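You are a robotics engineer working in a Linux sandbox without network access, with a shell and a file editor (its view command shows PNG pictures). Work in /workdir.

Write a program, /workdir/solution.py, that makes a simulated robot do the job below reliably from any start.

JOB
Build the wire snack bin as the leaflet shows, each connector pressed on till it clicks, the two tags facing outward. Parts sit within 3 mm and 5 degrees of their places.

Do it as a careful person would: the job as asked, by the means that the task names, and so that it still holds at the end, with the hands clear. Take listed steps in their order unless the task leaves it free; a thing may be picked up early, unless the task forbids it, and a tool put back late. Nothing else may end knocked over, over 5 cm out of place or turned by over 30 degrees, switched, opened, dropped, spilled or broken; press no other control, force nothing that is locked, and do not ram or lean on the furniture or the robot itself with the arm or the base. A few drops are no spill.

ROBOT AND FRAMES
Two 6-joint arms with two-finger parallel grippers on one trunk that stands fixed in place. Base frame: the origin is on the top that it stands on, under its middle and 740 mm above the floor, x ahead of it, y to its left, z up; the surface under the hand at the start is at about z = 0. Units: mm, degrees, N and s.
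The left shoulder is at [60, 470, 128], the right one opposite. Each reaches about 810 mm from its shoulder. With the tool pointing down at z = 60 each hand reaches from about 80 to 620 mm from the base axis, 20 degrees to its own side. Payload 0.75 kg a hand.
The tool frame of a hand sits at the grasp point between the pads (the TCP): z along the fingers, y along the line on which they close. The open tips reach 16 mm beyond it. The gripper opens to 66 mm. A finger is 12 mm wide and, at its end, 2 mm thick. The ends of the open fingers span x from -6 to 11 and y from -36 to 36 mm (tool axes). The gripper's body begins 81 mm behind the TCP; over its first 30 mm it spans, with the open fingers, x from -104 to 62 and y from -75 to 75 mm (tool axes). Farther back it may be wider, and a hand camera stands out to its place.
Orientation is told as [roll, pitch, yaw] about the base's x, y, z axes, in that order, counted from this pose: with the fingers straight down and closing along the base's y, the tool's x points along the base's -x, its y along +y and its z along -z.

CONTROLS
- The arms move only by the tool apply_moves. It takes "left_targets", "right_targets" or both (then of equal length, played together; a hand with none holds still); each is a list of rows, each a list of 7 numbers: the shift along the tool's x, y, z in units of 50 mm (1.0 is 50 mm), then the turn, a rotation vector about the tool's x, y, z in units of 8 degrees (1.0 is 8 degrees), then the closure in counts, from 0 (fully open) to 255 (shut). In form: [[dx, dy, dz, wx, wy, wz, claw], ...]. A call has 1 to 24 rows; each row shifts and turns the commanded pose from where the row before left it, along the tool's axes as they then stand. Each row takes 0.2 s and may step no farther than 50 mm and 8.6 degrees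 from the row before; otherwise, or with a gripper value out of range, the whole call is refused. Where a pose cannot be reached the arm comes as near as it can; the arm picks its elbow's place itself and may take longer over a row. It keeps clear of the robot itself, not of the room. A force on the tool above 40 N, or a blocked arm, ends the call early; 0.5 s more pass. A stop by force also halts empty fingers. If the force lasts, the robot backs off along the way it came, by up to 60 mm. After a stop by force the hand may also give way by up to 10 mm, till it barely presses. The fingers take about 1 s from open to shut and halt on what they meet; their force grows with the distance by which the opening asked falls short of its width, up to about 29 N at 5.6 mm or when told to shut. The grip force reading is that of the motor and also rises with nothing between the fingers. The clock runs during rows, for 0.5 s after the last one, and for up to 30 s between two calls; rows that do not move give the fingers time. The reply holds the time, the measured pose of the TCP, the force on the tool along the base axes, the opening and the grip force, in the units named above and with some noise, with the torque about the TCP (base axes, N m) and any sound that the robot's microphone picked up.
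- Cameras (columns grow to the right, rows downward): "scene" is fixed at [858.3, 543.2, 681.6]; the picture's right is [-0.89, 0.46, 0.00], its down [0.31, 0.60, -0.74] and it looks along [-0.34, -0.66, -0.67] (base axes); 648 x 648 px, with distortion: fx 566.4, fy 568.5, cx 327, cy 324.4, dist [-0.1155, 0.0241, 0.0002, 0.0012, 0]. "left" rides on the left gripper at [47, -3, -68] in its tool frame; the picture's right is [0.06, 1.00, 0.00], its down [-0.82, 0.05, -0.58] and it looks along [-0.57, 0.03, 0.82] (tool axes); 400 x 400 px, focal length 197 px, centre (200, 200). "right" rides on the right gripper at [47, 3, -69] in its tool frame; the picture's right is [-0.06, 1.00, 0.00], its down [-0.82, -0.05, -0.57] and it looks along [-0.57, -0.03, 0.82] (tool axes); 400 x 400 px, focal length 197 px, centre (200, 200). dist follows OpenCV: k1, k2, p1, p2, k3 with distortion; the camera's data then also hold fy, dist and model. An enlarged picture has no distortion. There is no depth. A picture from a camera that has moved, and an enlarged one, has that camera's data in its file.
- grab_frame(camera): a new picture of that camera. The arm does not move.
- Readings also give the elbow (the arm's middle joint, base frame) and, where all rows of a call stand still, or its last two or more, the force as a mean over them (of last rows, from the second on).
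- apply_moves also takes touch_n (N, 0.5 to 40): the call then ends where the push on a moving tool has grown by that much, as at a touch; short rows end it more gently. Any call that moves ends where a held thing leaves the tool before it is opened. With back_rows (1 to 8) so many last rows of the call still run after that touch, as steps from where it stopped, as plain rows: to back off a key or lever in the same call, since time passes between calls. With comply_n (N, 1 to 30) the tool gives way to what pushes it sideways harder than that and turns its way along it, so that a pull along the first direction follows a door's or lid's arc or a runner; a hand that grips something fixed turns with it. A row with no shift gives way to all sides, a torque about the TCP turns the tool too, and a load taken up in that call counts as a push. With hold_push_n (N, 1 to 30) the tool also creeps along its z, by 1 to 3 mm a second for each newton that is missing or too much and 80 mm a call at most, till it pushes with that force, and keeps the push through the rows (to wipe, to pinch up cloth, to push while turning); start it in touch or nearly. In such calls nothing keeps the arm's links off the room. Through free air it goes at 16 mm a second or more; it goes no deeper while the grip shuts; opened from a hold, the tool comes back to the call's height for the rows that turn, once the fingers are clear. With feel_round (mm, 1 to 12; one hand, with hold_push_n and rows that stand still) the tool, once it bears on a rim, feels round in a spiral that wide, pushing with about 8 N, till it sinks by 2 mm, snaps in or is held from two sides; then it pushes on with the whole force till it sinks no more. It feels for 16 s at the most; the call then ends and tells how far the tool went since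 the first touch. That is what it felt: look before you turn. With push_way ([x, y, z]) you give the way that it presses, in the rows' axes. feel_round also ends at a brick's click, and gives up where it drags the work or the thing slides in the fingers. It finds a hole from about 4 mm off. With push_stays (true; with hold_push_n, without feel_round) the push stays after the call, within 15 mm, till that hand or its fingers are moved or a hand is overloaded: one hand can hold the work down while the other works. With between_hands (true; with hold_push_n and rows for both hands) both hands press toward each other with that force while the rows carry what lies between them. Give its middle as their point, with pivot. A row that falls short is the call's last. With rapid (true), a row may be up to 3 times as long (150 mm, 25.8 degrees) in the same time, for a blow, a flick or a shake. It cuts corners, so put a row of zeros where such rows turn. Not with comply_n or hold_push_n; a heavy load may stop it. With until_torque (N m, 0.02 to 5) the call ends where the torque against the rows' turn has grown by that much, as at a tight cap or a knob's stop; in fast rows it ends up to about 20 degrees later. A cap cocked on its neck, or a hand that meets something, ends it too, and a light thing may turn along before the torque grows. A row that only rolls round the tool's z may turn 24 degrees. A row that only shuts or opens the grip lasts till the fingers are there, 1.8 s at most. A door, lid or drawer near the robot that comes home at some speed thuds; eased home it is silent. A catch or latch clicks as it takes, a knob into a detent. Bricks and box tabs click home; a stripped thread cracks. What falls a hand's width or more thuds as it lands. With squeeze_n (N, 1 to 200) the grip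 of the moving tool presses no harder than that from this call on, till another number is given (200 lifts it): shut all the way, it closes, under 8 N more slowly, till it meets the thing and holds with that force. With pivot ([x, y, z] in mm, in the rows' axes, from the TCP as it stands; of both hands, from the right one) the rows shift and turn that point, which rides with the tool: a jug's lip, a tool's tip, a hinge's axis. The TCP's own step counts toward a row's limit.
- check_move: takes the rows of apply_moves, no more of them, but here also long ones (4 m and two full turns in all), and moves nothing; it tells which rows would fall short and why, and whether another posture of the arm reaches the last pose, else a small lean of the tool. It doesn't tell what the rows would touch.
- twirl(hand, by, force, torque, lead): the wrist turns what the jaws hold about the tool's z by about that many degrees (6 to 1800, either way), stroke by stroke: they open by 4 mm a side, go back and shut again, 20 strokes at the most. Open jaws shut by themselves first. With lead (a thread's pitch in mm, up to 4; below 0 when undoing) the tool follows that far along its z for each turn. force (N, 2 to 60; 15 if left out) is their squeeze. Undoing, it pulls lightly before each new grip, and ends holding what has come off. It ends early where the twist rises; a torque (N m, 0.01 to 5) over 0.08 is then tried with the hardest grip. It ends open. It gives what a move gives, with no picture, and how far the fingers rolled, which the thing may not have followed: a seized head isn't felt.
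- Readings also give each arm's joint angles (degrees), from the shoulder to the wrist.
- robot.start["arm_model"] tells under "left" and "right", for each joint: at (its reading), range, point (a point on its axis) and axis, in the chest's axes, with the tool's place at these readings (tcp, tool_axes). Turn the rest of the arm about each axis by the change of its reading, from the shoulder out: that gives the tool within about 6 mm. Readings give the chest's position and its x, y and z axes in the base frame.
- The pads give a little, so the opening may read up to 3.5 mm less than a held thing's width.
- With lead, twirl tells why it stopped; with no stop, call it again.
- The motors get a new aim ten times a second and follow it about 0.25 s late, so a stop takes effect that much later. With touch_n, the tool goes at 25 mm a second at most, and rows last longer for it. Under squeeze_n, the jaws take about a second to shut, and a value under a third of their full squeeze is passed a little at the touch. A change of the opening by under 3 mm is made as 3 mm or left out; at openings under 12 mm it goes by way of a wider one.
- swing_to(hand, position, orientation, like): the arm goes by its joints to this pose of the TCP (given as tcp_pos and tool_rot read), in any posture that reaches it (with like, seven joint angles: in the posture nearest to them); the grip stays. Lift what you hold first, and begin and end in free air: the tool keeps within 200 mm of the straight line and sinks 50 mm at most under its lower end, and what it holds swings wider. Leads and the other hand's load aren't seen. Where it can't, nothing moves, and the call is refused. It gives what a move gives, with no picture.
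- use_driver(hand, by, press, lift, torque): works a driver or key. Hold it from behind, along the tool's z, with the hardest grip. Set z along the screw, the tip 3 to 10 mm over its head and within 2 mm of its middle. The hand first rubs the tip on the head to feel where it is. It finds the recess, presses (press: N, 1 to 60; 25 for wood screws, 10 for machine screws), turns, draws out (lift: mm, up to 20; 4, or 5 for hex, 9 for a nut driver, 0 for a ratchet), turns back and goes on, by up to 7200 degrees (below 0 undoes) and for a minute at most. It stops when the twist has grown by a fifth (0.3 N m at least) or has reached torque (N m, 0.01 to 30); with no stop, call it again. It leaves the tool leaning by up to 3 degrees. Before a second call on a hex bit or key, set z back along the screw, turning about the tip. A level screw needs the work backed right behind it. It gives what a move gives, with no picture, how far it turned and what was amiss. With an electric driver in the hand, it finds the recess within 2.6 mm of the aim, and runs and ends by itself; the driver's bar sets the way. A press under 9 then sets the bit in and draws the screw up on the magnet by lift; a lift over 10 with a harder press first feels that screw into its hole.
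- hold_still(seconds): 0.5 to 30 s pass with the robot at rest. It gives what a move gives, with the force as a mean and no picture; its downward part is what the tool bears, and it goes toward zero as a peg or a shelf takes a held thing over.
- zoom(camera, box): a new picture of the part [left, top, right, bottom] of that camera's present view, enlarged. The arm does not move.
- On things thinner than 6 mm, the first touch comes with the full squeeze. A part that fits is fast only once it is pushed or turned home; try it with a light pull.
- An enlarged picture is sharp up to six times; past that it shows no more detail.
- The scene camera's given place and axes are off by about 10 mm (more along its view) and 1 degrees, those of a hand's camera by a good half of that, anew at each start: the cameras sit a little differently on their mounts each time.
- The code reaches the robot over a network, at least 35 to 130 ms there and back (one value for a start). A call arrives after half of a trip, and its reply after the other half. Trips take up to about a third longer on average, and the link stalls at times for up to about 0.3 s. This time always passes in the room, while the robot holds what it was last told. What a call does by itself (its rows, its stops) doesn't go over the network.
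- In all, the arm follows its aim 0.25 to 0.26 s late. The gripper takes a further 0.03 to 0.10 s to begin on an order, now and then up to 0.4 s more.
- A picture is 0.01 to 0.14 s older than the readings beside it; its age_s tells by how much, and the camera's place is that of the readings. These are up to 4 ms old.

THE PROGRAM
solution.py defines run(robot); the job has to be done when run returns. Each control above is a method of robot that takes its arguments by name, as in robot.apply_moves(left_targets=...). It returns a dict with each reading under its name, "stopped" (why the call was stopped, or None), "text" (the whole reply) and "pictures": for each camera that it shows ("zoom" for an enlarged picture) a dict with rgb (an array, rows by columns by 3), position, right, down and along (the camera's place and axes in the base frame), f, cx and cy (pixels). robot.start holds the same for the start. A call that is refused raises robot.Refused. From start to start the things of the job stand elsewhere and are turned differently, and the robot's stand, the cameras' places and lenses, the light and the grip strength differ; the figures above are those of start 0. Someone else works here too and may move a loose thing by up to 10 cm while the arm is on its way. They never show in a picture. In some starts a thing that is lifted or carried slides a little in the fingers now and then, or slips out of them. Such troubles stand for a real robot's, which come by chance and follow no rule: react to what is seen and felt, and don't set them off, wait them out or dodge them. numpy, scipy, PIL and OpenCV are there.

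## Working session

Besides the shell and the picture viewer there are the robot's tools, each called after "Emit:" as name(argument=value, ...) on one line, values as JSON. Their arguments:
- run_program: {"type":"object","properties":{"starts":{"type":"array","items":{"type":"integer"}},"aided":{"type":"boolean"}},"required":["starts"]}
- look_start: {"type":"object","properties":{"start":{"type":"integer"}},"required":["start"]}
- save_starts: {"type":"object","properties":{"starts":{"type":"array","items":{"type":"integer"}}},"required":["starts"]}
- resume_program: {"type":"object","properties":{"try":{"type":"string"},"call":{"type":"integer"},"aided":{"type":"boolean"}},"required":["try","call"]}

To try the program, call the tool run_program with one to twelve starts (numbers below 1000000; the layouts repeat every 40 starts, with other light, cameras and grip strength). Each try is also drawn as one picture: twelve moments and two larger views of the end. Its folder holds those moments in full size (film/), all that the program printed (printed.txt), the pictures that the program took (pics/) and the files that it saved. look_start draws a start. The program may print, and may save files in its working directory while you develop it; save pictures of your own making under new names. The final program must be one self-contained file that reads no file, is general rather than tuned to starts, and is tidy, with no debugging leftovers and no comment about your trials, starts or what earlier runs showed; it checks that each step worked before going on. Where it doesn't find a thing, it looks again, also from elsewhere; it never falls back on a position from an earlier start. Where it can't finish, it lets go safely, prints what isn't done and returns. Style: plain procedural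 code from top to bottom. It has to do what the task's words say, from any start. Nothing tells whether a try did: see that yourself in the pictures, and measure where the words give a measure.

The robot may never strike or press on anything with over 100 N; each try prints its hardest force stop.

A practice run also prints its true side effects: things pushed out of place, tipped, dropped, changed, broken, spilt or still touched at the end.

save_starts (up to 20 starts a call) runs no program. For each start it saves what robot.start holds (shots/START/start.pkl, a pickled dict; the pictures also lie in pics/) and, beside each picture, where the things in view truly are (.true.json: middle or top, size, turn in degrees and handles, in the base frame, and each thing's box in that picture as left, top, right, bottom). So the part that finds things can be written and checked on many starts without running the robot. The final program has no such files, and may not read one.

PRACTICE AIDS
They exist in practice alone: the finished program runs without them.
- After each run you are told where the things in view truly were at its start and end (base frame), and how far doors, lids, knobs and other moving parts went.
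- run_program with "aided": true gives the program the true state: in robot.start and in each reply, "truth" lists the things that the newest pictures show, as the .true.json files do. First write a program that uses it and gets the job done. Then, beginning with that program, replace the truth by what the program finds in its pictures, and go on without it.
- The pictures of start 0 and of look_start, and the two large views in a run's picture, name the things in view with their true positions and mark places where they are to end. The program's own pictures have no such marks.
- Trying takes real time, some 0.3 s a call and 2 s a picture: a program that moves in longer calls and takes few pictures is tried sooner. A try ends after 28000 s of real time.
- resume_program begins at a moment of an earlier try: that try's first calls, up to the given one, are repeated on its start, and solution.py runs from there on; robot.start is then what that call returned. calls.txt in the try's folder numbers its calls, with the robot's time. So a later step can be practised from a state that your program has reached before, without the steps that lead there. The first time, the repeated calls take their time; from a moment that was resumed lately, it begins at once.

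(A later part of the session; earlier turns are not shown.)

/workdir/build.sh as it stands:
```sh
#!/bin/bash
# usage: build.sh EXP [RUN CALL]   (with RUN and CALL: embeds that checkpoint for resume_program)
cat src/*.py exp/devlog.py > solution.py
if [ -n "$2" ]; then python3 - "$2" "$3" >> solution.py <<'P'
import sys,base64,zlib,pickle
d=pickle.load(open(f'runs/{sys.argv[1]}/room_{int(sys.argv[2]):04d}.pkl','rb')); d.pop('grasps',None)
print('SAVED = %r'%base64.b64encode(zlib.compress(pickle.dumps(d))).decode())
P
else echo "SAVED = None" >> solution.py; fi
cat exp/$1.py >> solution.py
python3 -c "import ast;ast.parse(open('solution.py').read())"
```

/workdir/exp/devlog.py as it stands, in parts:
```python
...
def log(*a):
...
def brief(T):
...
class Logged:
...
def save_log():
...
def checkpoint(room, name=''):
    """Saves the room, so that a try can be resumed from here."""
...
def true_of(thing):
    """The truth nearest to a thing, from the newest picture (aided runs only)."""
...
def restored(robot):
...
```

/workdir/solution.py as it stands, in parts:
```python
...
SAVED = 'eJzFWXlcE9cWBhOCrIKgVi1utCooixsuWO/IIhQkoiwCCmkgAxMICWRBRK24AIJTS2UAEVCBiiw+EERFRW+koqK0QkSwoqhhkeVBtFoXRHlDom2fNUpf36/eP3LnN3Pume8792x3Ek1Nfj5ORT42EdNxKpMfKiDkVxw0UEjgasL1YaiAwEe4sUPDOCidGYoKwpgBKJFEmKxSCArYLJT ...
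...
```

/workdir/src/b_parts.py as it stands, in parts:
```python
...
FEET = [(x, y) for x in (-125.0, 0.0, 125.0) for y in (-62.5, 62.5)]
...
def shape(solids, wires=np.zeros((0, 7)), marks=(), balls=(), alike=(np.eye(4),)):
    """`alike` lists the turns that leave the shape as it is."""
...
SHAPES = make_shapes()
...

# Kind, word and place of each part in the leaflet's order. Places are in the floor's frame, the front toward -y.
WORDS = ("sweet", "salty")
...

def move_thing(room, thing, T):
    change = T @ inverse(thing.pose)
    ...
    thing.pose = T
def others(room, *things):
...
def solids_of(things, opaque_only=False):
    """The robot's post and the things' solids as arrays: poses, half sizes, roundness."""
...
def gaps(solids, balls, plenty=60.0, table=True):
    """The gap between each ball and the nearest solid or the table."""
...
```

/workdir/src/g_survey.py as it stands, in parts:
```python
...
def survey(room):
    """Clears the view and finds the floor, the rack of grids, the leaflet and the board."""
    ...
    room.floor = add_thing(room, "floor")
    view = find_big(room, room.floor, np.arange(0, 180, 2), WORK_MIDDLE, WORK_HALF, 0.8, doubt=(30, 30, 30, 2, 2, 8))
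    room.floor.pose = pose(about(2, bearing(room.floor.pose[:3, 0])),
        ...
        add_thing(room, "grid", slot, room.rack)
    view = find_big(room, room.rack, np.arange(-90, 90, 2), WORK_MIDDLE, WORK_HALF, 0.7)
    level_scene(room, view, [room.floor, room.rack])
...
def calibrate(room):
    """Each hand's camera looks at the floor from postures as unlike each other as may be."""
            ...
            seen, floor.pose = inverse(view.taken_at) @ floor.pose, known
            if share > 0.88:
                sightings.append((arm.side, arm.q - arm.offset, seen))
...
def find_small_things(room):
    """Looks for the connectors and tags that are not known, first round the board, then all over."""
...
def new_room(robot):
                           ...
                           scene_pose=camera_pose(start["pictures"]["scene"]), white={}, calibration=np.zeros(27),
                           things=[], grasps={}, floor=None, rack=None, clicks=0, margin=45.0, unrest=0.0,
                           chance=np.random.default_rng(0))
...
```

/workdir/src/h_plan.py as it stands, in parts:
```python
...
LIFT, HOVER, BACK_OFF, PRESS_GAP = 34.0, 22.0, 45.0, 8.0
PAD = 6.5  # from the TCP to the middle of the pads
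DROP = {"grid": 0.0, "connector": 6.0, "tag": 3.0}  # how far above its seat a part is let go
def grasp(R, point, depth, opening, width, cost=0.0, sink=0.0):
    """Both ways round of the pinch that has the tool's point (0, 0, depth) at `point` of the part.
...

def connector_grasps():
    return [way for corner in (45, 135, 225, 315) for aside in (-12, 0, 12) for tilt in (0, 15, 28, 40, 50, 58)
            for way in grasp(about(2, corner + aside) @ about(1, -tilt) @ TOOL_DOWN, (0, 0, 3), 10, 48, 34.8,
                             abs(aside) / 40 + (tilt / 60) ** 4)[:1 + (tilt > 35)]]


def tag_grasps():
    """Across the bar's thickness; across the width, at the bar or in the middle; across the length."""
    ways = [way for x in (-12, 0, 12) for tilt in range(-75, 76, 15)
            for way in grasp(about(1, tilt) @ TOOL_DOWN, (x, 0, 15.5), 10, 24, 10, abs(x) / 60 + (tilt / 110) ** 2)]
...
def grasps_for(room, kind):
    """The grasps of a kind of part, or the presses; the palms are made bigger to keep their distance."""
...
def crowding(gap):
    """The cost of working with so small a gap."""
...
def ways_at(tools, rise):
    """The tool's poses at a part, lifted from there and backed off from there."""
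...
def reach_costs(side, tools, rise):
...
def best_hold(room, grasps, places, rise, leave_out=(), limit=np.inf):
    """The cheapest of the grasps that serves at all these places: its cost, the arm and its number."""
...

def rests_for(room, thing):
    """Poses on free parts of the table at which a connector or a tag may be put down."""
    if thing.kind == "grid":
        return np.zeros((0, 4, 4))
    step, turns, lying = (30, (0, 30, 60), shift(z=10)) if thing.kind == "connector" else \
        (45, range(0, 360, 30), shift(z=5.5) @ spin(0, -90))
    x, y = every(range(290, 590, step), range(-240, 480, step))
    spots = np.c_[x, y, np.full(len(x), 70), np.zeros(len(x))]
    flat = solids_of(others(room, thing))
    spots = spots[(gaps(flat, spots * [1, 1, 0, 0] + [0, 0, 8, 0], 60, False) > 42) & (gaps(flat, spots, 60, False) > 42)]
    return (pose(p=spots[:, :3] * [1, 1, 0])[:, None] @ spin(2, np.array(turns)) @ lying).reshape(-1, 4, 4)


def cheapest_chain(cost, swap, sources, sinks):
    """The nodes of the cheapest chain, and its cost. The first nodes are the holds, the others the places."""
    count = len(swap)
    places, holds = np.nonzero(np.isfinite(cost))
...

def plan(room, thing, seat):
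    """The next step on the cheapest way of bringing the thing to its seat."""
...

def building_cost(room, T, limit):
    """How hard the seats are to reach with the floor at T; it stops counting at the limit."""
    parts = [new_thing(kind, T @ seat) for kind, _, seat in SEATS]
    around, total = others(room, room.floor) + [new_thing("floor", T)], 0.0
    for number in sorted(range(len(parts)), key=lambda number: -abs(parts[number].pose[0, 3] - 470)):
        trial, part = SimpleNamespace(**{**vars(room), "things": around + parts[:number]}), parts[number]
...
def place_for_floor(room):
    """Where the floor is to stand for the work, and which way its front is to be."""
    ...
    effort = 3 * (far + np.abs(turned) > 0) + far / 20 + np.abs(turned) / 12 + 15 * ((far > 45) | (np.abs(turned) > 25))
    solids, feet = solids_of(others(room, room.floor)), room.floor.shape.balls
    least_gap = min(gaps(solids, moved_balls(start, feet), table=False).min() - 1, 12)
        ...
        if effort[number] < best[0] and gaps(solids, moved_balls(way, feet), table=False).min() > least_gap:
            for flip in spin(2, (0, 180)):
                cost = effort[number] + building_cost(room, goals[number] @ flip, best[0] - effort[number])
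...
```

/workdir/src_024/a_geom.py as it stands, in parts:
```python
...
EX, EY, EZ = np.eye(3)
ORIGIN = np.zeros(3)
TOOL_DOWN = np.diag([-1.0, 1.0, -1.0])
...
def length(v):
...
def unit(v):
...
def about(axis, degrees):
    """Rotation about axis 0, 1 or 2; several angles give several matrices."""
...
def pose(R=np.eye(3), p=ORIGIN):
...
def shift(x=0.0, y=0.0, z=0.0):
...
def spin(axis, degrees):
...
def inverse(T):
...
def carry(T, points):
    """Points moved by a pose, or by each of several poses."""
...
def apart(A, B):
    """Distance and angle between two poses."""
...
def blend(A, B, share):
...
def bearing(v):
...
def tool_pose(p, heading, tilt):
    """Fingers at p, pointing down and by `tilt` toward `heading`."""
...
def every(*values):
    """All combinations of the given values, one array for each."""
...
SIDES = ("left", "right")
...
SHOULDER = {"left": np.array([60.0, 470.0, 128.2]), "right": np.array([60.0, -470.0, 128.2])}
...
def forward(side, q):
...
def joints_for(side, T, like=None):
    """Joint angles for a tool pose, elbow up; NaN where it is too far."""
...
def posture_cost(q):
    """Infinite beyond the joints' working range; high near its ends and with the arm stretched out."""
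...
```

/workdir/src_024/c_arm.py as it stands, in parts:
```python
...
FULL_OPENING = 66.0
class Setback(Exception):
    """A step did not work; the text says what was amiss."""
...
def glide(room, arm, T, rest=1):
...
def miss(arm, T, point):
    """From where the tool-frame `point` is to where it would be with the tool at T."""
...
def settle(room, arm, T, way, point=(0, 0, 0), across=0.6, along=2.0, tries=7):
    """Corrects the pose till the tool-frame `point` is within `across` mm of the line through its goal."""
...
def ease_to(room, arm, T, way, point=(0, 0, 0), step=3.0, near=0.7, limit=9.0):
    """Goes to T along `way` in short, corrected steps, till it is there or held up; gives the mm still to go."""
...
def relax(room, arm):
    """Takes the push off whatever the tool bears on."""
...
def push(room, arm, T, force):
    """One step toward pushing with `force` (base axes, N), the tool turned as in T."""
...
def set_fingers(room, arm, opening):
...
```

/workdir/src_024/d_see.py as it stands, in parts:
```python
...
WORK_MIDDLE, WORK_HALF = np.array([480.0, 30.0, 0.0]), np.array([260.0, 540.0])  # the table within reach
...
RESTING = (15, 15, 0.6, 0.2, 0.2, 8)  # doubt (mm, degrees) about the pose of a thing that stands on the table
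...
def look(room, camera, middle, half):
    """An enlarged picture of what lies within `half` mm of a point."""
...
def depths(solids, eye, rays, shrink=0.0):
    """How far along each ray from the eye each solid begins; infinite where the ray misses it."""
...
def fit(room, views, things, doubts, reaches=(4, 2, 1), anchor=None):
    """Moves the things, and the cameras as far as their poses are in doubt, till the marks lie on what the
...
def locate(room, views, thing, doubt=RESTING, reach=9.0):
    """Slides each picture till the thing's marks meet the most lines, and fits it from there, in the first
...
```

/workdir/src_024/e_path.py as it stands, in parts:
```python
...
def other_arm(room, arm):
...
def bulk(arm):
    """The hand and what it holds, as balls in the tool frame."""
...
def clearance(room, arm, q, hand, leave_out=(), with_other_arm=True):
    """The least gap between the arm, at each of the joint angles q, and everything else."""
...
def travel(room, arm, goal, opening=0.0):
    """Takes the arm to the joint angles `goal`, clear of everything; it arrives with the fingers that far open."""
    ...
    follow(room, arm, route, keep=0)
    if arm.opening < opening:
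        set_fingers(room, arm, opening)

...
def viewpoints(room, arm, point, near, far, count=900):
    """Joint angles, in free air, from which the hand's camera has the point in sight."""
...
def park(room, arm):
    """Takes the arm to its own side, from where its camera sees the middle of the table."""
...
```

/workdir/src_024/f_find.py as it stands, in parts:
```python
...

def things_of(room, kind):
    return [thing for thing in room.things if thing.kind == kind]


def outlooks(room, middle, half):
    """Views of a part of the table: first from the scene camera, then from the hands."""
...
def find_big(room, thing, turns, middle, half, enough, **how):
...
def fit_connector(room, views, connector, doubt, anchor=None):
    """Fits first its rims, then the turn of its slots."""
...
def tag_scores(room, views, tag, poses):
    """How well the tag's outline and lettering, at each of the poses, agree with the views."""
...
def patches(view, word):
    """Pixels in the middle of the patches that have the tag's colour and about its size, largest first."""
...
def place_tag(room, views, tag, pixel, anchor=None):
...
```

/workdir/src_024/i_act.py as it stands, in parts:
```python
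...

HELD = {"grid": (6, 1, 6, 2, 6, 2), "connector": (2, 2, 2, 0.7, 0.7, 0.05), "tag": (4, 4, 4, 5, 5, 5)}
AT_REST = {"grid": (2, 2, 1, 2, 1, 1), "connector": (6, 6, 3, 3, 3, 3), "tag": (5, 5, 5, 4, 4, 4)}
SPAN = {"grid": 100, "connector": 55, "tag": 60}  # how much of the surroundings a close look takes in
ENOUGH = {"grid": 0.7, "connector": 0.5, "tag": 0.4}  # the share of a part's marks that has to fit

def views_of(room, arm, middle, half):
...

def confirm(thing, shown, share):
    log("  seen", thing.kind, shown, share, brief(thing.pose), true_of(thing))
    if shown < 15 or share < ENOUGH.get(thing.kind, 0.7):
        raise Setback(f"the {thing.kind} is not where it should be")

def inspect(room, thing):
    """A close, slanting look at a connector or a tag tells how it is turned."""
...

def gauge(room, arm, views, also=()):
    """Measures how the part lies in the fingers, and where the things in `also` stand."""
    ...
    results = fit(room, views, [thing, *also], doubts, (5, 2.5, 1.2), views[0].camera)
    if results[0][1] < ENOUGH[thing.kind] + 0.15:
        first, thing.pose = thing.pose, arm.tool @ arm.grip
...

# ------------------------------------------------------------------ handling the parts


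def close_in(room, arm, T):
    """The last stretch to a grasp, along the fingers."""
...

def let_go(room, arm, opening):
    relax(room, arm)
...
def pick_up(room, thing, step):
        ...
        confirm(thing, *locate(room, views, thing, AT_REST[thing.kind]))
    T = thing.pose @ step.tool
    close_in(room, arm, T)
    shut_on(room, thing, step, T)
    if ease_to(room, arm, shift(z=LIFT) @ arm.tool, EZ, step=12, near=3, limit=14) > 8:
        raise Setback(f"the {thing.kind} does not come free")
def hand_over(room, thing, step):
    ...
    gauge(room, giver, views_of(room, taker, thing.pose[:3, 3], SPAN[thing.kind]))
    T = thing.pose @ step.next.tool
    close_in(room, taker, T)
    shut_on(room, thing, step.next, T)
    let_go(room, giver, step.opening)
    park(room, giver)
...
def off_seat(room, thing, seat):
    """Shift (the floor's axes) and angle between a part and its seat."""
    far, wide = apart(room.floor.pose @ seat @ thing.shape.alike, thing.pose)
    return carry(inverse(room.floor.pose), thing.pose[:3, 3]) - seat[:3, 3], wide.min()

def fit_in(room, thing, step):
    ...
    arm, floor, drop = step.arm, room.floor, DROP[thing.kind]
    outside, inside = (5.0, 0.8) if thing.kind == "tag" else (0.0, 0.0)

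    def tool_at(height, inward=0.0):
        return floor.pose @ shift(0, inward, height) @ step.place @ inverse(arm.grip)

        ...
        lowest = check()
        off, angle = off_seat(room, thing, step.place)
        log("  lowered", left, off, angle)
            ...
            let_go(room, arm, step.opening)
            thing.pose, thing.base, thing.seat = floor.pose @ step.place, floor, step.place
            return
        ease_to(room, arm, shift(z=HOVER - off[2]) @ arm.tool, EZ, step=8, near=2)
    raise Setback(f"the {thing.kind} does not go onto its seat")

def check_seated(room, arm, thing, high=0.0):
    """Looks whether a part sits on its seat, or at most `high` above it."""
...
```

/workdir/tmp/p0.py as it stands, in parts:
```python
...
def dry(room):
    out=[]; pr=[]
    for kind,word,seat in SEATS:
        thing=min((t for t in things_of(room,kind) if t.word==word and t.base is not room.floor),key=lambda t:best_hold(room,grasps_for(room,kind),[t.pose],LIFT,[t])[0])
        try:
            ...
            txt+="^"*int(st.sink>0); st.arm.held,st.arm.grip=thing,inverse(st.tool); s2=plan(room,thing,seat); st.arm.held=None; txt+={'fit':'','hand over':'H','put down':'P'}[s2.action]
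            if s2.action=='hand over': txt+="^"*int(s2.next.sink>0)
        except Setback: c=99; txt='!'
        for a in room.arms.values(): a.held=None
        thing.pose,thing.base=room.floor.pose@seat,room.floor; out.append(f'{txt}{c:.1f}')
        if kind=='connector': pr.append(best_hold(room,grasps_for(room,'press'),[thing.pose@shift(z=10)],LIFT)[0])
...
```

```bash
cd /workdir; python3 - <<'P'
s=open('src/b_parts.py').read()
a=s.index('# Kind, word and place'); b=s.index('def move_thing')
s=s[:a]+'''
def new_seat(stage, kind, place, word=None):
    return SimpleNamespace(stage=stage, kind=kind, place=place, word=word)


# The seats by the leaflet's steps. Their places are in the floor's frame, the front toward -y.
WORDS = ("sweet", "salty")
SEATS = ([new_seat(2, "grid", shift(x, 62.5, 63)) for x in (-62.5, 62.5)]
         + [new_seat(3, "grid", shift(x, 0, 63) @ spin(2, 90)) for x in (0, -125, 125)]
         + [new_seat(4, "grid", shift(x, -62.5, 63)) for x in (-62.5, 62.5)]
         + [new_seat(5, "connector", shift(x, y, 116)) for x, y in FEET]
         + [new_seat(6, "tag", shift(x, -62.5, 111), word) for x, word in zip((-62.5, 62.5), WORDS)])


def new_thing(kind, T, word=None, base=None):
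    """`base` is the thing that it is fitted to and moves with, `word` is what a tag says."""
    return SimpleNamespace(kind=kind, shape=SHAPES[kind], pose=T, word=word, base=base, seat=None, clicked=False)


def things_of(room, kind):
    return [thing for thing in room.things if thing.kind == kind]


def part_on(room, seat):
    return next((thing for thing in room.things if thing.seat is seat), None)


def holder_of(room, thing):
    return next((arm for arm in room.arms.values() if arm.held is thing), None)


'''+s[b:]
open('src/b_parts.py','w').write(s)
s=open('src/f_find.py').read()
s=s.replace('''def things_of(room, kind):
    return [thing for thing in room.things if thing.kind == kind]


''','')
open('src/f_find.py','w').write(s)
s=open('src/e_path.py').read()
s=s.replace("    if arm.opening < opening:\n","    if arm.opening < opening and arm.held is None:\n")
open('src/e_path.py','w').write(s)

s=open('src/h_plan.py').read()
a=s.index('def connector_grasps'); b=s.index('def tag_grasps')
s=s[:a]+'''def connector_grasps():
    """Across the body between its slots: from above, and from the side or from below if it has fallen over."""
    return [way for corner in (45, 135, 225, 315) for aside in (-12, 0, 12)
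            for tilt in (0, 15, 28, 40, 50, 58, 90, 125, 145, 165, 180)
            for way in grasp(about(2, corner + aside) @ about(1, -tilt) @ TOOL_DOWN, (0, 0, 3 * np.sign(90 - tilt)), 10,
                             48, 34.8, abs(aside) / 40 + min(tilt / 60, 1) ** 4)[:1 + (35 < tilt < 150)]]


'''+s[b:]
a=s.index('def rests_for'); b=s.index('def cheapest_chain')
s=s[:a]+'''def rests_for(room, thing):
    """Where a connector or a tag may wait for another grasp: on a free part of the table, a connector also on a
    free seat. Gives pairs of a pose and the seat, if it is one."""
    if thing.kind == "grid":
        return []
    step, turns, lying = (30, (0, 30, 60), shift(z=10)) if thing.kind == "connector" else \\
        (45, range(0, 360, 30), shift(z=5.5) @ spin(0, -90))
    x, y = every(range(290, 590, step), range(-240, 480, step))
    around = solids_of(others(room, thing))
    free = np.all([gaps(around, np.c_[x, y, 0 * x + z, 0 * x], table=False) > 42 for z in (8, 70)], axis=0)
    rests = [(shift(*spot) @ spin(2, turned) @ lying, None) for spot in np.c_[x, y][free] for turned in turns]
    return rests + [(shift(z=DROP[thing.kind]) @ room.floor.pose @ seat.place, seat) for seat in room.seats
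                    if seat.kind == thing.kind == "connector" and part_on(room, seat) is None]


'''+s[b:]
a=s.index('def plan('); b=s.index('def building_cost')
s=s[:a]+'''def clear_chain(room, thing, grasps, places, rises, sources, sinks):
    """The cheapest chain whose holds have room at their places. Room is worked out only where a chain leads."""
    count, tools = len(grasps.pose), places[:, None] @ grasps.pose
    cost = np.array([np.hstack([reach_costs(side, row, rise) + grasps.cost for side in SIDES])
                     for row, rise in zip(tools, rises)])
    cost += room.chance.uniform(0, room.unrest, cost.shape)
    swap, checked = grasps.swap + room.chance.uniform(0, room.unrest, grasps.swap.shape), set()
    while True:
        nodes, total = cheapest_chain(cost, swap, sources, 2 * count + sinks)
        visits = {(max(pair) - 2 * count, min(pair) // count) for pair in zip(nodes, nodes[1:]) if max(pair) >= 2 * count}
        if visits <= checked:
            return nodes, total
        for place, hand in visits - checked:
            row = cost[place, hand * count:(hand + 1) * count]
            fair = np.isfinite(row)
            q = joints_for(SIDES[hand], ways_at(tools[place, fair], rises[place]))
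            row[fair] += crowding(clearance(room, room.arms[SIDES[hand]], q, grasps.hand[fair], [thing], False).min(axis=0))
        checked |= visits


def hold_of(grasps, arm, number):
    return SimpleNamespace(arm=arm, tool=grasps.pose[number], opening=grasps.opening[number],
                           width=grasps.width[number], sink=grasps.sink[number])


def plan(room, thing, seat):
    """The next step on the cheapest way of bringing the thing to its seat."""
    grasps, holder = SimpleNamespace(**vars(grasps_for(room, thing.kind))), holder_of(room, thing)
    arms, count, drop = list(room.arms.values()), len(grasps.pose), DROP[thing.kind]
    goals = [(T, seat) for T in shift(z=drop) @ room.floor.pose @ seat.place @ thing.shape.alike]
    source = 2 * count + len(goals)
    if holder:
        nearest = np.argmin(sum(apart(grasps.pose, inverse(holder.grip))) + grasps.cost)
        grasps.pose = grasps.pose.copy()
        grasps.pose[nearest] = inverse(holder.grip)
        source = nearest + count * arms.index(holder)
    stops = goals + [(thing.pose, None)] * (holder is None)
    for with_rests in (False, True):
        stops += rests_for(room, thing) if with_rests else []
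        rises = [HOVER - drop] * len(goals) + [LIFT] * (len(stops) - len(goals))
        nodes, total = clear_chain(room, thing, grasps, np.array([T for T, _ in stops]), rises, [source], np.arange(len(goals)))
        if total < (3.0 if holder else 4.5):
            break
    log("plan", thing.kind, "cost", total, "of", len(stops), [(SIDES[n // count], int(n % count), brief(grasps.pose[n % count])) if n < 2 * count else brief(stops[n - 2 * count][0]) for n in nodes])
    if not np.isfinite(total):
        raise Setback(f"no grasp brings the {thing.kind} to its place")
    step, *later = [hold_of(grasps, arms[node // count], node % count) for node in nodes if node < 2 * count]
    step.total = total
    if holder is None:
        step.action = "pick"
    elif nodes[1] < 2 * count:
        step.action, step.next = "hand over", later[0]
        step.place = grasps.meeting[min(nodes[:2]), max(nodes[:2]) - count]
    else:
        step.place, step.seat = stops[nodes[1] - 2 * count]
        step.action = "fit" if step.seat else "put down"
    return step


'''+s[b:]
s=s.replace('''    parts = [new_thing(kind, T @ seat) for kind, _, seat in SEATS]
    around, total = others(room, room.floor) + [new_thing("floor", T)], 0.0
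''','''    parts = [new_thing(seat.kind, T @ seat.place) for seat in SEATS]
    around, total = beside_bin(room) + [new_thing("floor", T)], 0.0
''').replace("def building_cost",'''def beside_bin(room):
    return [thing for thing in others(room, room.floor) if thing.seat is None]


def building_cost''')
s=s.replace("solids, feet = solids_of(others(room, room.floor)), room.floor.shape.balls","solids, feet = solids_of(beside_bin(room)), room.floor.shape.balls\n    flips = spin(2, (0,) if any(thing.seat for thing in room.things) else (0, 180))")
s=s.replace("for flip in spin(2, (0, 180)):","for flip in flips:")
open('src/h_plan.py','w').write(s)

s=open('src/i_act.py').read()
s=s.replace('''HELD = {"grid": (6, 1, 6, 2, 6, 2),''','''HELD = {"grid": (5, 1.5, 5, 2.5, 5, 2.5),''')
s=s.replace('''ENOUGH = {"grid": 0.7, "connector": 0.5, "tag": 0.4}''','''ENOUGH = {"grid": 0.6, "connector": 0.5, "tag": 0.4}''').replace("ENOUGH.get(thing.kind, 0.7)","ENOUGH.get(thing.kind, 0.6)")
a=s.index('def inspect('); b=s.index('def gauge')
s=s[:a]+'''def go_and_see(room, thing):
    """Takes the nearest empty hand to where its camera has a close, slanting look at the thing."""
    middle, near = thing.pose[:3, 3], 85 + SPAN[thing.kind]
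    arm = min(room.arms.values(), key=lambda arm: (arm.held is not None, length(middle - SHOULDER[arm.side])))
    park(room, other_arm(room, arm))
    options = viewpoints(room, arm, middle, near, near + 100)
    if len(options):
        sights = carry(forward(arm.side, options), arm.mount[:3, 3]) - middle
        hidden = depths(solids_of(others(room, thing), opaque_only=True), middle, unit(sights), -8).min(axis=0) < near
        cost = 3 * hidden + 4 * np.abs(unit(sights)[:, 2] - 0.55) + np.abs(options - arm.q).max(axis=1) / 100
        travel(room, arm, options[np.argmin(cost + room.chance.uniform(0, room.unrest, len(cost)))], FULL_OPENING)
    return arm


def inspect(room, thing):
    """A close look at a connector or a tag tells how it is turned."""
    arm = go_and_see(room, thing)
    views = [look(room, camera, thing.pose[:3, 3], 55) for camera in (arm.side, "scene")]
    if thing.kind == "connector":
        locate(room, views, thing, (6, 6, 4, 6, 6, 0.1))
        confirm(thing, *fit_connector(room, views, thing, (6, 6, 4, 6, 6), arm.side))
    else:
        pixels = patches(views[0], thing.word)
        if not len(pixels) or place_tag(room, views, thing, pixels[0], arm.side) < 0.66:
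            raise Setback("the tag is not where it should be")


def ways_to_slide(arm):
    """How a held part may have moved: between the pads, and a grid also round a wire that they pinch."""
    pads = arm.tool @ shift(z=PAD)
    x, z, swung = every(np.arange(-12, 13, 2), np.arange(-8, 9, 2), np.arange(-40, 41, 2.5))
    ways = [pose(about(1, swung), np.c_[x, 0 * x, z])]
    for wire in arm.grip[:3, :3].T[::2] if arm.held.kind == "grid" else ():
        ways.append(pose(Rotation.from_rotvec(np.outer(np.arange(-25, 25, 0.5), wire), degrees=True).as_matrix()))
    return [pads @ way @ inverse(pads) for way in ways]


'''+s[b:]
s=s.replace("if results[0][1] < ENOUGH[thing.kind] + 0.15:","if results[0][1] < ENOUGH[thing.kind] + 0.2:")
a=s.index('def close_in'); b=s.index('def let_go')
s=s[:a]+'''def take_hold(room, thing, hold):
    """The last stretch to a grasp, along the fingers, and the pinch."""
    arm, T = hold.arm, thing.pose @ hold.tool
    way = T[:3, 2]
    glide(room, arm, T @ shift(z=-24))
    settle(room, arm, T @ shift(z=-16), way, across=1.2, along=4)
    if ease_to(room, arm, T @ shift(z=-hold.sink / 2), way, step=6) > 3:
        raise Setback(f"the {arm.side} hand meets something")
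    settle(room, arm, T @ shift(z=-hold.sink / 2), way, across=1.0, along=1.5, tries=4)
    if hold.sink:
        ease_to(room, arm, T @ shift(z=hold.sink), way, step=2.5, limit=4)
        relax(room, arm)
    set_fingers(room, arm, 0)
    log("  shut", arm.width, "for", hold.width, miss(arm, T, ORIGIN))
    if arm.width < EMPTY or abs(arm.width - hold.width) > 2.5:
        raise Setback(f"the fingers do not have the {thing.kind} as they should")
    x, _, z = (inverse(arm.tool) @ T)[:3, 3]
    arm.held, arm.grip = thing, shift(x, 0, z) @ inverse(hold.tool)
    thing.base = thing.seat = None


'''+s[b:]
s=s.replace('''    T = thing.pose @ step.tool
    close_in(room, arm, T)
    shut_on(room, thing, step, T)
''','''    take_hold(room, thing, step)
''').replace('''    T = thing.pose @ step.next.tool
    close_in(room, taker, T)
    shut_on(room, thing, step.next, T)
''','''    take_hold(room, thing, step.next)
''')
s=s.replace("# ------------------------------------------------------------------ handling the parts\n","# ------------------------------------------------------------------ handling the parts\n\nEMPTY = 0.3  # below this opening there is nothing between the fingers\n")
s=s.replace('''    far, wide = apart(room.floor.pose @ seat @ thing.shape.alike, thing.pose)
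    return carry(inverse(room.floor.pose), thing.pose[:3, 3]) - seat[:3, 3], wide.min()''','''    far, wide = apart(room.floor.pose @ seat.place @ thing.shape.alike, thing.pose)
    return carry(inverse(room.floor.pose), thing.pose[:3, 3]) - seat.place[:3, 3], wide.min()''')
s=s.replace('''    outside, inside = (5.0, 0.8) if thing.kind == "tag" else (0.0, 0.0)
''','''    place = inverse(floor.pose) @ shift(z=-drop) @ step.place
    outside, inside = (5.0, 0.8) if thing.kind == "tag" else (0.0, 0.0)
''').replace("shift(0, inward, height) @ step.place @ inverse(arm.grip)","shift(0, inward, height) @ place @ inverse(arm.grip)")
s=s.replace("off, angle = off_seat(room, thing, step.place)","off, angle = off_seat(room, thing, step.seat)")
s=s.replace('''            thing.pose, thing.base, thing.seat = floor.pose @ step.place, floor, step.place
            return
''','''            thing.pose, thing.base, thing.seat = floor.pose @ place, floor, step.seat
            return check_seated(room, arm, thing)
''')
a=s.index('def check_seated')
s=s[:a]+'''def sits_right(room, arm, thing):
    """Looks whether a part is on its seat; a connector that has not clicked may stand higher."""
    views = views_of(room, arm, thing.pose[:3, 3], SPAN[thing.kind] + 15)
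    confirm(room.floor, *locate(room, views, room.floor))
    thing.pose = room.floor.pose @ thing.seat.place
    shown, share = fit(room, views, [thing, room.floor], [(2, 2, 3, 2, 2, 2), RESTING], (4, 2, 1.2), views[0].camera)[0]
    off, angle = off_seat(room, thing, thing.seat)
    high = 8.0 if thing.kind == "connector" and not thing.clicked else 0.0
    log("  seated", thing.kind, shown, share, off, angle, true_of(thing))
    return fits(thing, shown, share) and length(off - np.clip(off[2], 0, high) * EZ) < 2.8 and angle < 4.5 + high


def check_seated(room, arm, thing):
    """A part that does not seem to sit right gets a second look from close by."""
    if not sits_right(room, arm, thing) and not sits_right(room, go_and_see(room, thing), thing):
        thing.base = thing.seat = None
        raise Setback(f"a {thing.kind} does not sit right")


def press_home(room, connector):
    """Presses on a connector, over the grids that carry it, harder and harder till it clicks."""
    options, place = grasps_for(room, "press"), connector.seat.place
    spot = shift(*(-5.5 * np.sign(place[:2, 3])), 10) @ place
    _, arm, number = best_hold(room, options, [room.floor.pose @ spot], LIFT)
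    if arm is None:
        raise Setback("no hand reaches the connector's top")
    tool = spot @ shift(z=-PRESS_GAP) @ options.pose[number]
    tip = carry(inverse(tool), spot[:3, 3])
    park(room, other_arm(room, arm))
    travel(room, arm, joints_for(arm.side, shift(z=LIFT) @ room.floor.pose @ tool))
    if not sits_right(room, arm, connector):
        raise Setback("the connector does not sit right")
    T, clicks = room.floor.pose @ tool, room.clicks
    glide(room, arm, shift(z=14) @ T)
    settle(room, arm, shift(z=10) @ T, -EZ, tip, across=1.0)
    ease_to(room, arm, shift(z=-4) @ T, -EZ, tip, step=3, limit=4)
    try:
        for force in (10, 14, 17, 20, 23, 26, 29, 31, 33, 35, 36):
            if room.clicks == clicks and length(miss(arm, T, tip)[:2]) < 8:
                push(room, arm, T, -force * EZ)
                log("  push", force, arm.force, miss(arm, T, tip))
    finally:
        connector.clicked = room.clicks > clicks
    relax(room, arm)
    glide(room, arm, shift(z=LIFT) @ arm.tool)
    if not connector.clicked:
        raise Setback("the connector does not click")


def bring(room, thing, seat):
    """Takes a part to its seat, hold by hold."""
    actions = {"pick": pick_up, "hand over": hand_over, "put down": put_down, "fit": fit_in}
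    for _ in range(9):
        if thing.kind != "grid" and holder_of(room, thing) is None and thing.seat is None:
            inspect(room, thing)
        step = plan(room, thing, seat)
        log("STEP", step.action, thing.kind, step.arm.side)
        actions[step.action](room, thing, step)
        if thing.seat is seat:
            return
    raise Setback(f"the {thing.kind} does not get to its seat")


def slide_floor(room, goal):
    """Takes the floor by a foot and slides it to the goal."""
    floor, grasps, start = room.floor, grasps_for(room, "connector"), room.floor.pose
    feet = [shift(x, y, 12) for x, y in FEET]
    options = [best_hold(room, grasps, [start @ foot, goal @ foot], 10) for foot in feet]
    best = np.argmin([option[0] + abs(x) / 200 for option, (x, _) in zip(options, FEET)])
    _, arm, number = options[best]
    if arm is None:
        raise Setback("no hand reaches a foot of the floor")
    hold = hold_of(grasps, arm, number)
    hold.tool = feet[best] @ hold.tool
    log("STEP slide", arm.side, FEET[best], brief(start @ hold.tool))
    park(room, other_arm(room, arm))
    travel(room, arm, joints_for(arm.side, start @ hold.tool @ shift(z=-BACK_OFF)), hold.opening)
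    confirm(floor, *locate(room, views_of(room, arm, carry(start, feet[best][:3, 3] / 2), 150), floor))
    take_hold(room, floor, hold)
    arm.held = None
    grasped = arm.tool
    for share in (0.25, 0.5, 0.75, 1):
        glide(room, arm, blend(start, goal, share) @ inverse(start) @ grasped)
    move_thing(room, floor, pose(goal[:3, :3], goal[:3, 3] + (floor.pose - start)[:3, 3]))
    let_go(room, arm, hold.opening)
    park(room, arm)
'''
s=s.replace('''def confirm(thing, shown, share):
    log("  seen", thing.kind, shown, share, brief(thing.pose), true_of(thing))
    if shown < 15 or share < ENOUGH.get(thing.kind, 0.6):''','''def fits(thing, shown, share):
    return shown >= 15 and share >= ENOUGH.get(thing.kind, 0.6)


def confirm(thing, shown, share):
    log("  seen", thing.kind, shown, share, brief(thing.pose), true_of(thing))
    if not fits(thing, shown, share):''')
open('src/i_act.py','w').write(s)

s=open('src/g_survey.py').read()
s=s.replace("things=[], grasps={},","things=[], seats=SEATS, grasps={},")
s=s.replace("WORK_MIDDLE, WORK_HALF, 0.8, doubt","WORK_MIDDLE, WORK_HALF, 0.75, doubt").replace("WORK_MIDDLE, WORK_HALF, 0.7)","WORK_MIDDLE, WORK_HALF, 0.62)").replace("if share > 0.88:","log('cal share', share)\n            if share > 0.84:")
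open('src/g_survey.py','w').write(s)
P
cat > src/j_main.py <<'P'

# ------------------------------------------------------------------ after a setback

PARTS = ("grid", "connector", "tag")


def forget(room, thing):
    log("FORGET", thing.kind, brief(thing.pose))
    room.things = others(room, thing)


def back_away(room, arm):
    """Takes the hand out of whatever it was doing: upward with a load, else along its fingers."""
    if arm.held is not None and arm.width < EMPTY:
        forget(room, arm.held)
        arm.held = None
    if clearance(room, arm, arm.q, bulk(arm)) < 15:
        relax(room, arm)
        if arm.held is not None:
            glide(room, arm, shift(z=LIFT) @ arm.tool)
        else:
            let_go(room, arm, arm.opening or min(arm.width + 14, FULL_OPENING))


def set_aside(room, arm):
    """Lowers what the hand holds onto a free part of the table till it touches, and lets go."""
    thing, load = arm.held, bulk(arm)
    x, y, tilt = every(range(270, 600, 30), range(-600, 610, 30), (5, 25, 45))
    spots = np.c_[x, y, 0 * x]
    tools = tool_pose(spots, bearing(spots - SHOULDER[arm.side]), tilt)
    tools[:, 2, 3] = LIFT - (carry(tools, load[:, :3])[..., 2] - load[:, 3]).min(axis=1)
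    q = joints_for(arm.side, tools)
    space = gaps(solids_of(others(room, thing)), np.c_[carry(tools, arm.grip[:3, 3])[:, :2], 0 * x + 10, 0 * x], 130, False)
    cost = posture_cost(q) + (130 - space) / 20 + np.abs(y - arm.tool[1, 3]) / 400 + room.chance.uniform(0, room.unrest, len(x))
    best = np.argsort(cost)[:min(np.isfinite(cost).sum(), 40)]
    park(room, other_arm(room, arm))
    travel(room, arm, q[best[np.argmin(cost[best] + crowding(clearance(room, arm, q[best], load) / 4))]])
    ease_to(room, arm, shift(z=-LIFT - 15) @ arm.tool, -EZ, step=4, limit=4)
    let_go(room, arm, min(arm.width + 20, FULL_OPENING))
    forget(room, thing)


def find_floor_again(room):
    """Gives how far the floor is from where it was."""
    known = room.floor.pose
    find_big(room, room.floor, bearing(known[:3, 0]) + np.arange(-60, 61, 2), known[:3, 3], (130, 130), 0.65)
    return sum(apart(known, room.floor.pose))


def is_there(room, thing):
    """Whether a loose part is still where it was."""
    known = thing.pose
    view = look(room, "scene", known[:3, 3], SPAN[thing.kind])
    if thing.kind == "tag":
        return tag_scores(room, [view], thing, known[None])[0] > 0.5
    if thing.base is room.rack:
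        locate(room, [view], room.rack)
    shown, share = fit(room, [view], [thing], [AT_REST[thing.kind]], (4, 2, 1.2))[0]
    log("  there?", thing.kind, shown, share, brief(thing.pose))
    return shown < 15 or fits(thing, shown, share)


def take_stock(room):
    """Clears the view, and finds out where the floor and the parts are now."""
    for arm in sorted(room.arms.values(), key=lambda arm: arm.held is not None):
        back_away(room, arm)
    for arm in sorted(room.arms.values(), key=lambda arm: arm.held is not None):
        park(room, arm)
    if find_floor_again(room) > 12:
        room.floor_placed = False
    for thing in list(room.things):
        if thing.seat is not None and not any(part.clicked and part.seat.stage >= thing.seat.stage for part in room.things if part.seat):
            check_seated(room, room.arms["left"], thing)
        elif thing.kind in PARTS and thing.seat is None and holder_of(room, thing) is None and not is_there(room, thing):
            forget(room, thing)
    find_small_things(room)


# ------------------------------------------------------------------ the job


def place_floor(room):
    """Settles where the bin is built and which side is its front."""
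    goal, flip = place_for_floor(room)
    if sum(apart(goal, room.floor.pose)) > 1:
        slide_floor(room, goal)
        find_floor_again(room)
    room.floor.pose = room.floor.pose @ flip
    board = things_of(room, "board")[0].pose[:3, 3]
    room.seats = sorted(room.seats, key=lambda seat: (seat.stage, -length(carry(room.floor.pose, seat.place[:3, 3]) - board)))
    room.floor_placed = True


def open_seats(room):
    parts = [part_on(room, seat) for seat in room.seats]
    return [seat for seat, part in zip(room.seats, parts) if part is None or (part.kind == "connector" and not part.clicked)]


def choose_part(room, seat):
    """The part in a hand, else the one that is easiest to pick up."""
    spare = [thing for thing in things_of(room, seat.kind)
             if thing.word == seat.word and (thing.seat is None or (thing.kind == "connector" and not thing.clicked))]
    for arm in room.arms.values():
        if any(arm.held is thing for thing in spare):
            return arm.held
        if arm.held is not None:
            set_aside(room, arm)
    if not spare:
        raise Setback(f"a {seat.kind} is not to be found")
    return min(spare, key=lambda thing: best_hold(room, grasps_for(room, seat.kind), [thing.pose], LIFT, [thing])[0])


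def fill(room, seat):
    if part_on(room, seat) is None:
        bring(room, choose_part(room, seat), seat)
    if seat.kind == "connector":
        press_home(room, part_on(room, seat))


def prepare(room):
    room.things, room.margin = [], 45.0
    survey(room)
    checkpoint(room, "surveyed")
    calibrate(room)
    room.margin = 22.0
    find_small_things(room)
    room.prepared = True
    checkpoint(room, "calibrated")


def build(room):
    """Fills the seats that are still open, in the leaflet's order, and looks the bin over."""
    if not room.floor_placed:
        place_floor(room)
    while open_seats(room):
        seat = open_seats(room)[0]
        fill(room, seat)
        room.unrest = 0.0
        checkpoint(room, seat.kind)
    for arm in room.arms.values():
        park(room, arm)
    for seat in room.seats:
        check_seated(room, room.arms["left"], part_on(room, seat))


def finish(room):
    """Leaves the hands empty and clear."""
    for arm in sorted(room.arms.values(), key=lambda arm: arm.held is not None):
        try:
            back_away(room, arm)
            if arm.held is not None:
                set_aside(room, arm)
            park(room, arm)
        except Setback as setback:
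            print(f"The {arm.side} hand could not be put away: {setback}.")


def work(room):
    """Goes on after each setback, choosing its grasps more freely, till the bin stands or nothing helps."""
    for attempt in range(25):
        try:
            if not room.prepared:
                prepare(room)
            elif attempt:
                take_stock(room)
            return build(room)
        except Setback as setback:
            log("SETBACK", setback)
            print(f"Setback: {setback}.")
            room.unrest += 0.6
            checkpoint(room, "setback")
            if room.unrest > 4:
                return
P
cat > exp/e13.py <<'P'

def run(robot):
    try:
        room = restored(robot) if SAVED else new_room(Logged(robot))
        if SAVED and room.unrest: take_stock(room)
        work(room)
        finish(room)
        log("END", [(s.kind, s.word) for s in open_seats(room)])
    except Exception:
        log(_tb.format_exc())
    finally:
        save_log()
P
sed -i 's/floor=None, rack=None, clicks=0,/floor=None, rack=None, prepared=False, floor_placed=False, clicks=0,/' src/g_survey.py
python3 - <<'P'
s=open('/workdir/tmp/p0.py').read()
s=s.replace("    for kind,word,seat in SEATS:\n","    board=things_of(room,'board')[0].pose[:3,3]; room.seats=sorted(SEATS,key=lambda seat:(seat.stage,-length(carry(room.floor.pose,seat.place[:3,3])-board)))\n    for seat in room.seats:\n        kind,word=seat.kind,seat.word\n")
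s=s.replace("thing.pose,thing.base=room.floor.pose@seat,room.floor;","thing.pose,thing.base,thing.seat=room.floor.pose@seat.place,room.floor,seat;")
s=s.replace("            if s2.action=='hand over'","            if s2.action=='fit' and s2.seat is not seat: txt+='S'\n            if s2.action=='hand over'")
open('/workdir/tmp/p0.py','w').write(s)
P
(OMP_NUM_THREADS=1 python3 tmp/p0.py 0 1 6 8 10 12 13 > tmp/o1.txt 2>&1 & OMP_NUM_THREADS=1 python3 tmp/p0.py 9 14 16 17 18 19 > tmp/o2.txt 2>&1; wait); cat tmp/o1.txt tmp/o2.txt
```

```text
0 [ 519.  -90. -112.] [5.49, inf] move [0. 0.] 0 cost 5.5 8s 
    r2.2 r4.5 r2.1 r3.1 rH4.0 r2.3 r3.7 | lP4.1 lP3.9 lP4.2 l2.5 l5.6 l8.0 press 2.3 | lH5.3 l5.5 8s
1 [ 506.   -3. -172.] [8.5, inf] move [-15.   0.] 0 cost 3.1 1s 
    r2.1 r2.8 r2.2 rH4.6 r3.8 rH4.1 rH^5.2 | l2.7 lS5.7 l3.5 l2.0 l2.2 l2.9 press 1.5 | l4.5 l4.6 4s
6 [415. -16. 100.] [0.74, 0.58] move [0. 0.] 0 cost 0.6 1s 
    r2.5 rH3.8 r2.0 r2.2 rH3.9 r2.1 r2.3 | lS3.8 lS3.9 l2.1 l2.4 l1.7 l2.9 press 0.5 | l2.6 l2.2 4s
8 [572.  91.  90.] [inf, 15.79] move [-30.   0.] 0 cost 5.7 2s 
    rH^5.3 rH4.2 r3.1 rH4.1 rH5.1 r^H5.9 r^H5.8 | lS5.2 l2.6 l3.3 l1.8 l2.3 l2.0 press 1.2 | lH6.4 l4.8 5s
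10 [537.  94.  22.] [inf, 9.74] move [-30.  20.] -12 cost 1.7 2s 
    l2.6 rH^5.0 rH3.8 rH4.0 rH4.2 rH4.0 rH4.5 | l1.8 l2.0 lS5.1 l1.8 l1.9 l2.9 press 1.4 | l1.9 l2.6 4s
12 [513. 114. -39.] [21.57, inf] move [-30.  20.] -12 cost 1.8 2s 
    l2.4 rH3.7 r3.1 rH4.0 rH3.8 rH3.9 rH3.9 | l3.5 l4.1 l1.9 l1.8 l1.9 l1.8 press 1.0 | lH8.6 l1.9 5s
13 [493.  71. -23.] [8.57, inf] move [-30.   0.] 0 cost 1.9 1s 
    l3.2 rH3.7 r2.8 r2.8 r2.6 rH4.1 rH4.0 | l4.2 l2.2 l1.6 l3.4 l1.9 l2.7 press 0.8 | lH6.1 lH8.0 5s
9 [ 471.   11. -173.] [4.39, inf] move [0. 0.] 0 cost 4.4 9s 
    r2.1 r2.7 r2.1 rH4.2 r3.4 r3.8 rH^5.6 | l3.3 lS5.3 lS3.6 l1.9 l2.1 l2.2 press 1.1 | lH5.9 l3.8 6s
14 [ 531. -108.  -46.] [17.55, inf] move [-15.   0.] 12 cost 6.2 3s 
    r^5.7 rH4.5 r2.3 r2.1 r2.1 r2.8 r^6.5 | lH5.9 lP6.8 lP7.5 lS5.3 lP7.4 l2.9 press 1.0 | !99.0 lH5.6 9s
16 [507.  86. 171.] [inf, inf] move [-15.  20.] 12 cost 1.9 1s 
    l3.1 rH^5.0 r3.1 rH4.4 rH4.1 r^H5.3 r^H5.4 | l1.7 l3.5 l1.8 l1.7 l2.2 l1.7 press 1.3 | l1.9 l2.2 3s
17 [ 499.   43. -122.] [4.6, inf] move [0. 0.] 0 cost 4.6 1s 
    r2.2 rH^6.3 r2.8 rH4.1 rH3.9 r2.3 r^H5.9 | lS4.7 l4.0 lS7.2 l2.2 l4.0 l2.1 press 1.0 | l3.8 lH9.0 7s
18 [ 515.   -6. -113.] [2.88, inf] move [0. 0.] 0 cost 2.9 1s 
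    r2.3 rH^5.4 r2.2 rH4.0 rH3.9 r2.1 rH4.4 | lP3.5 l2.6 lS4.9 l2.1 l3.6 l1.9 press 1.0 | l4.2 l2.5 4s
19 [ 500.  -51. -178.] [inf, inf] move [-30. -20.] 12 cost 2.2 4s 
    r2.0 r2.2 r2.1 r2.3 rH4.2 r2.2 r4.9 | lP3.9 lP4.2 lP4.7 l2.2 l2.0 l2.8 press 1.0 | l3.2 l3.6 7s
```

```bash
cd /workdir; ./build.sh e13; python3 -m pyflakes solution.py 2>/dev/null | head
```

```text
(no output)
```

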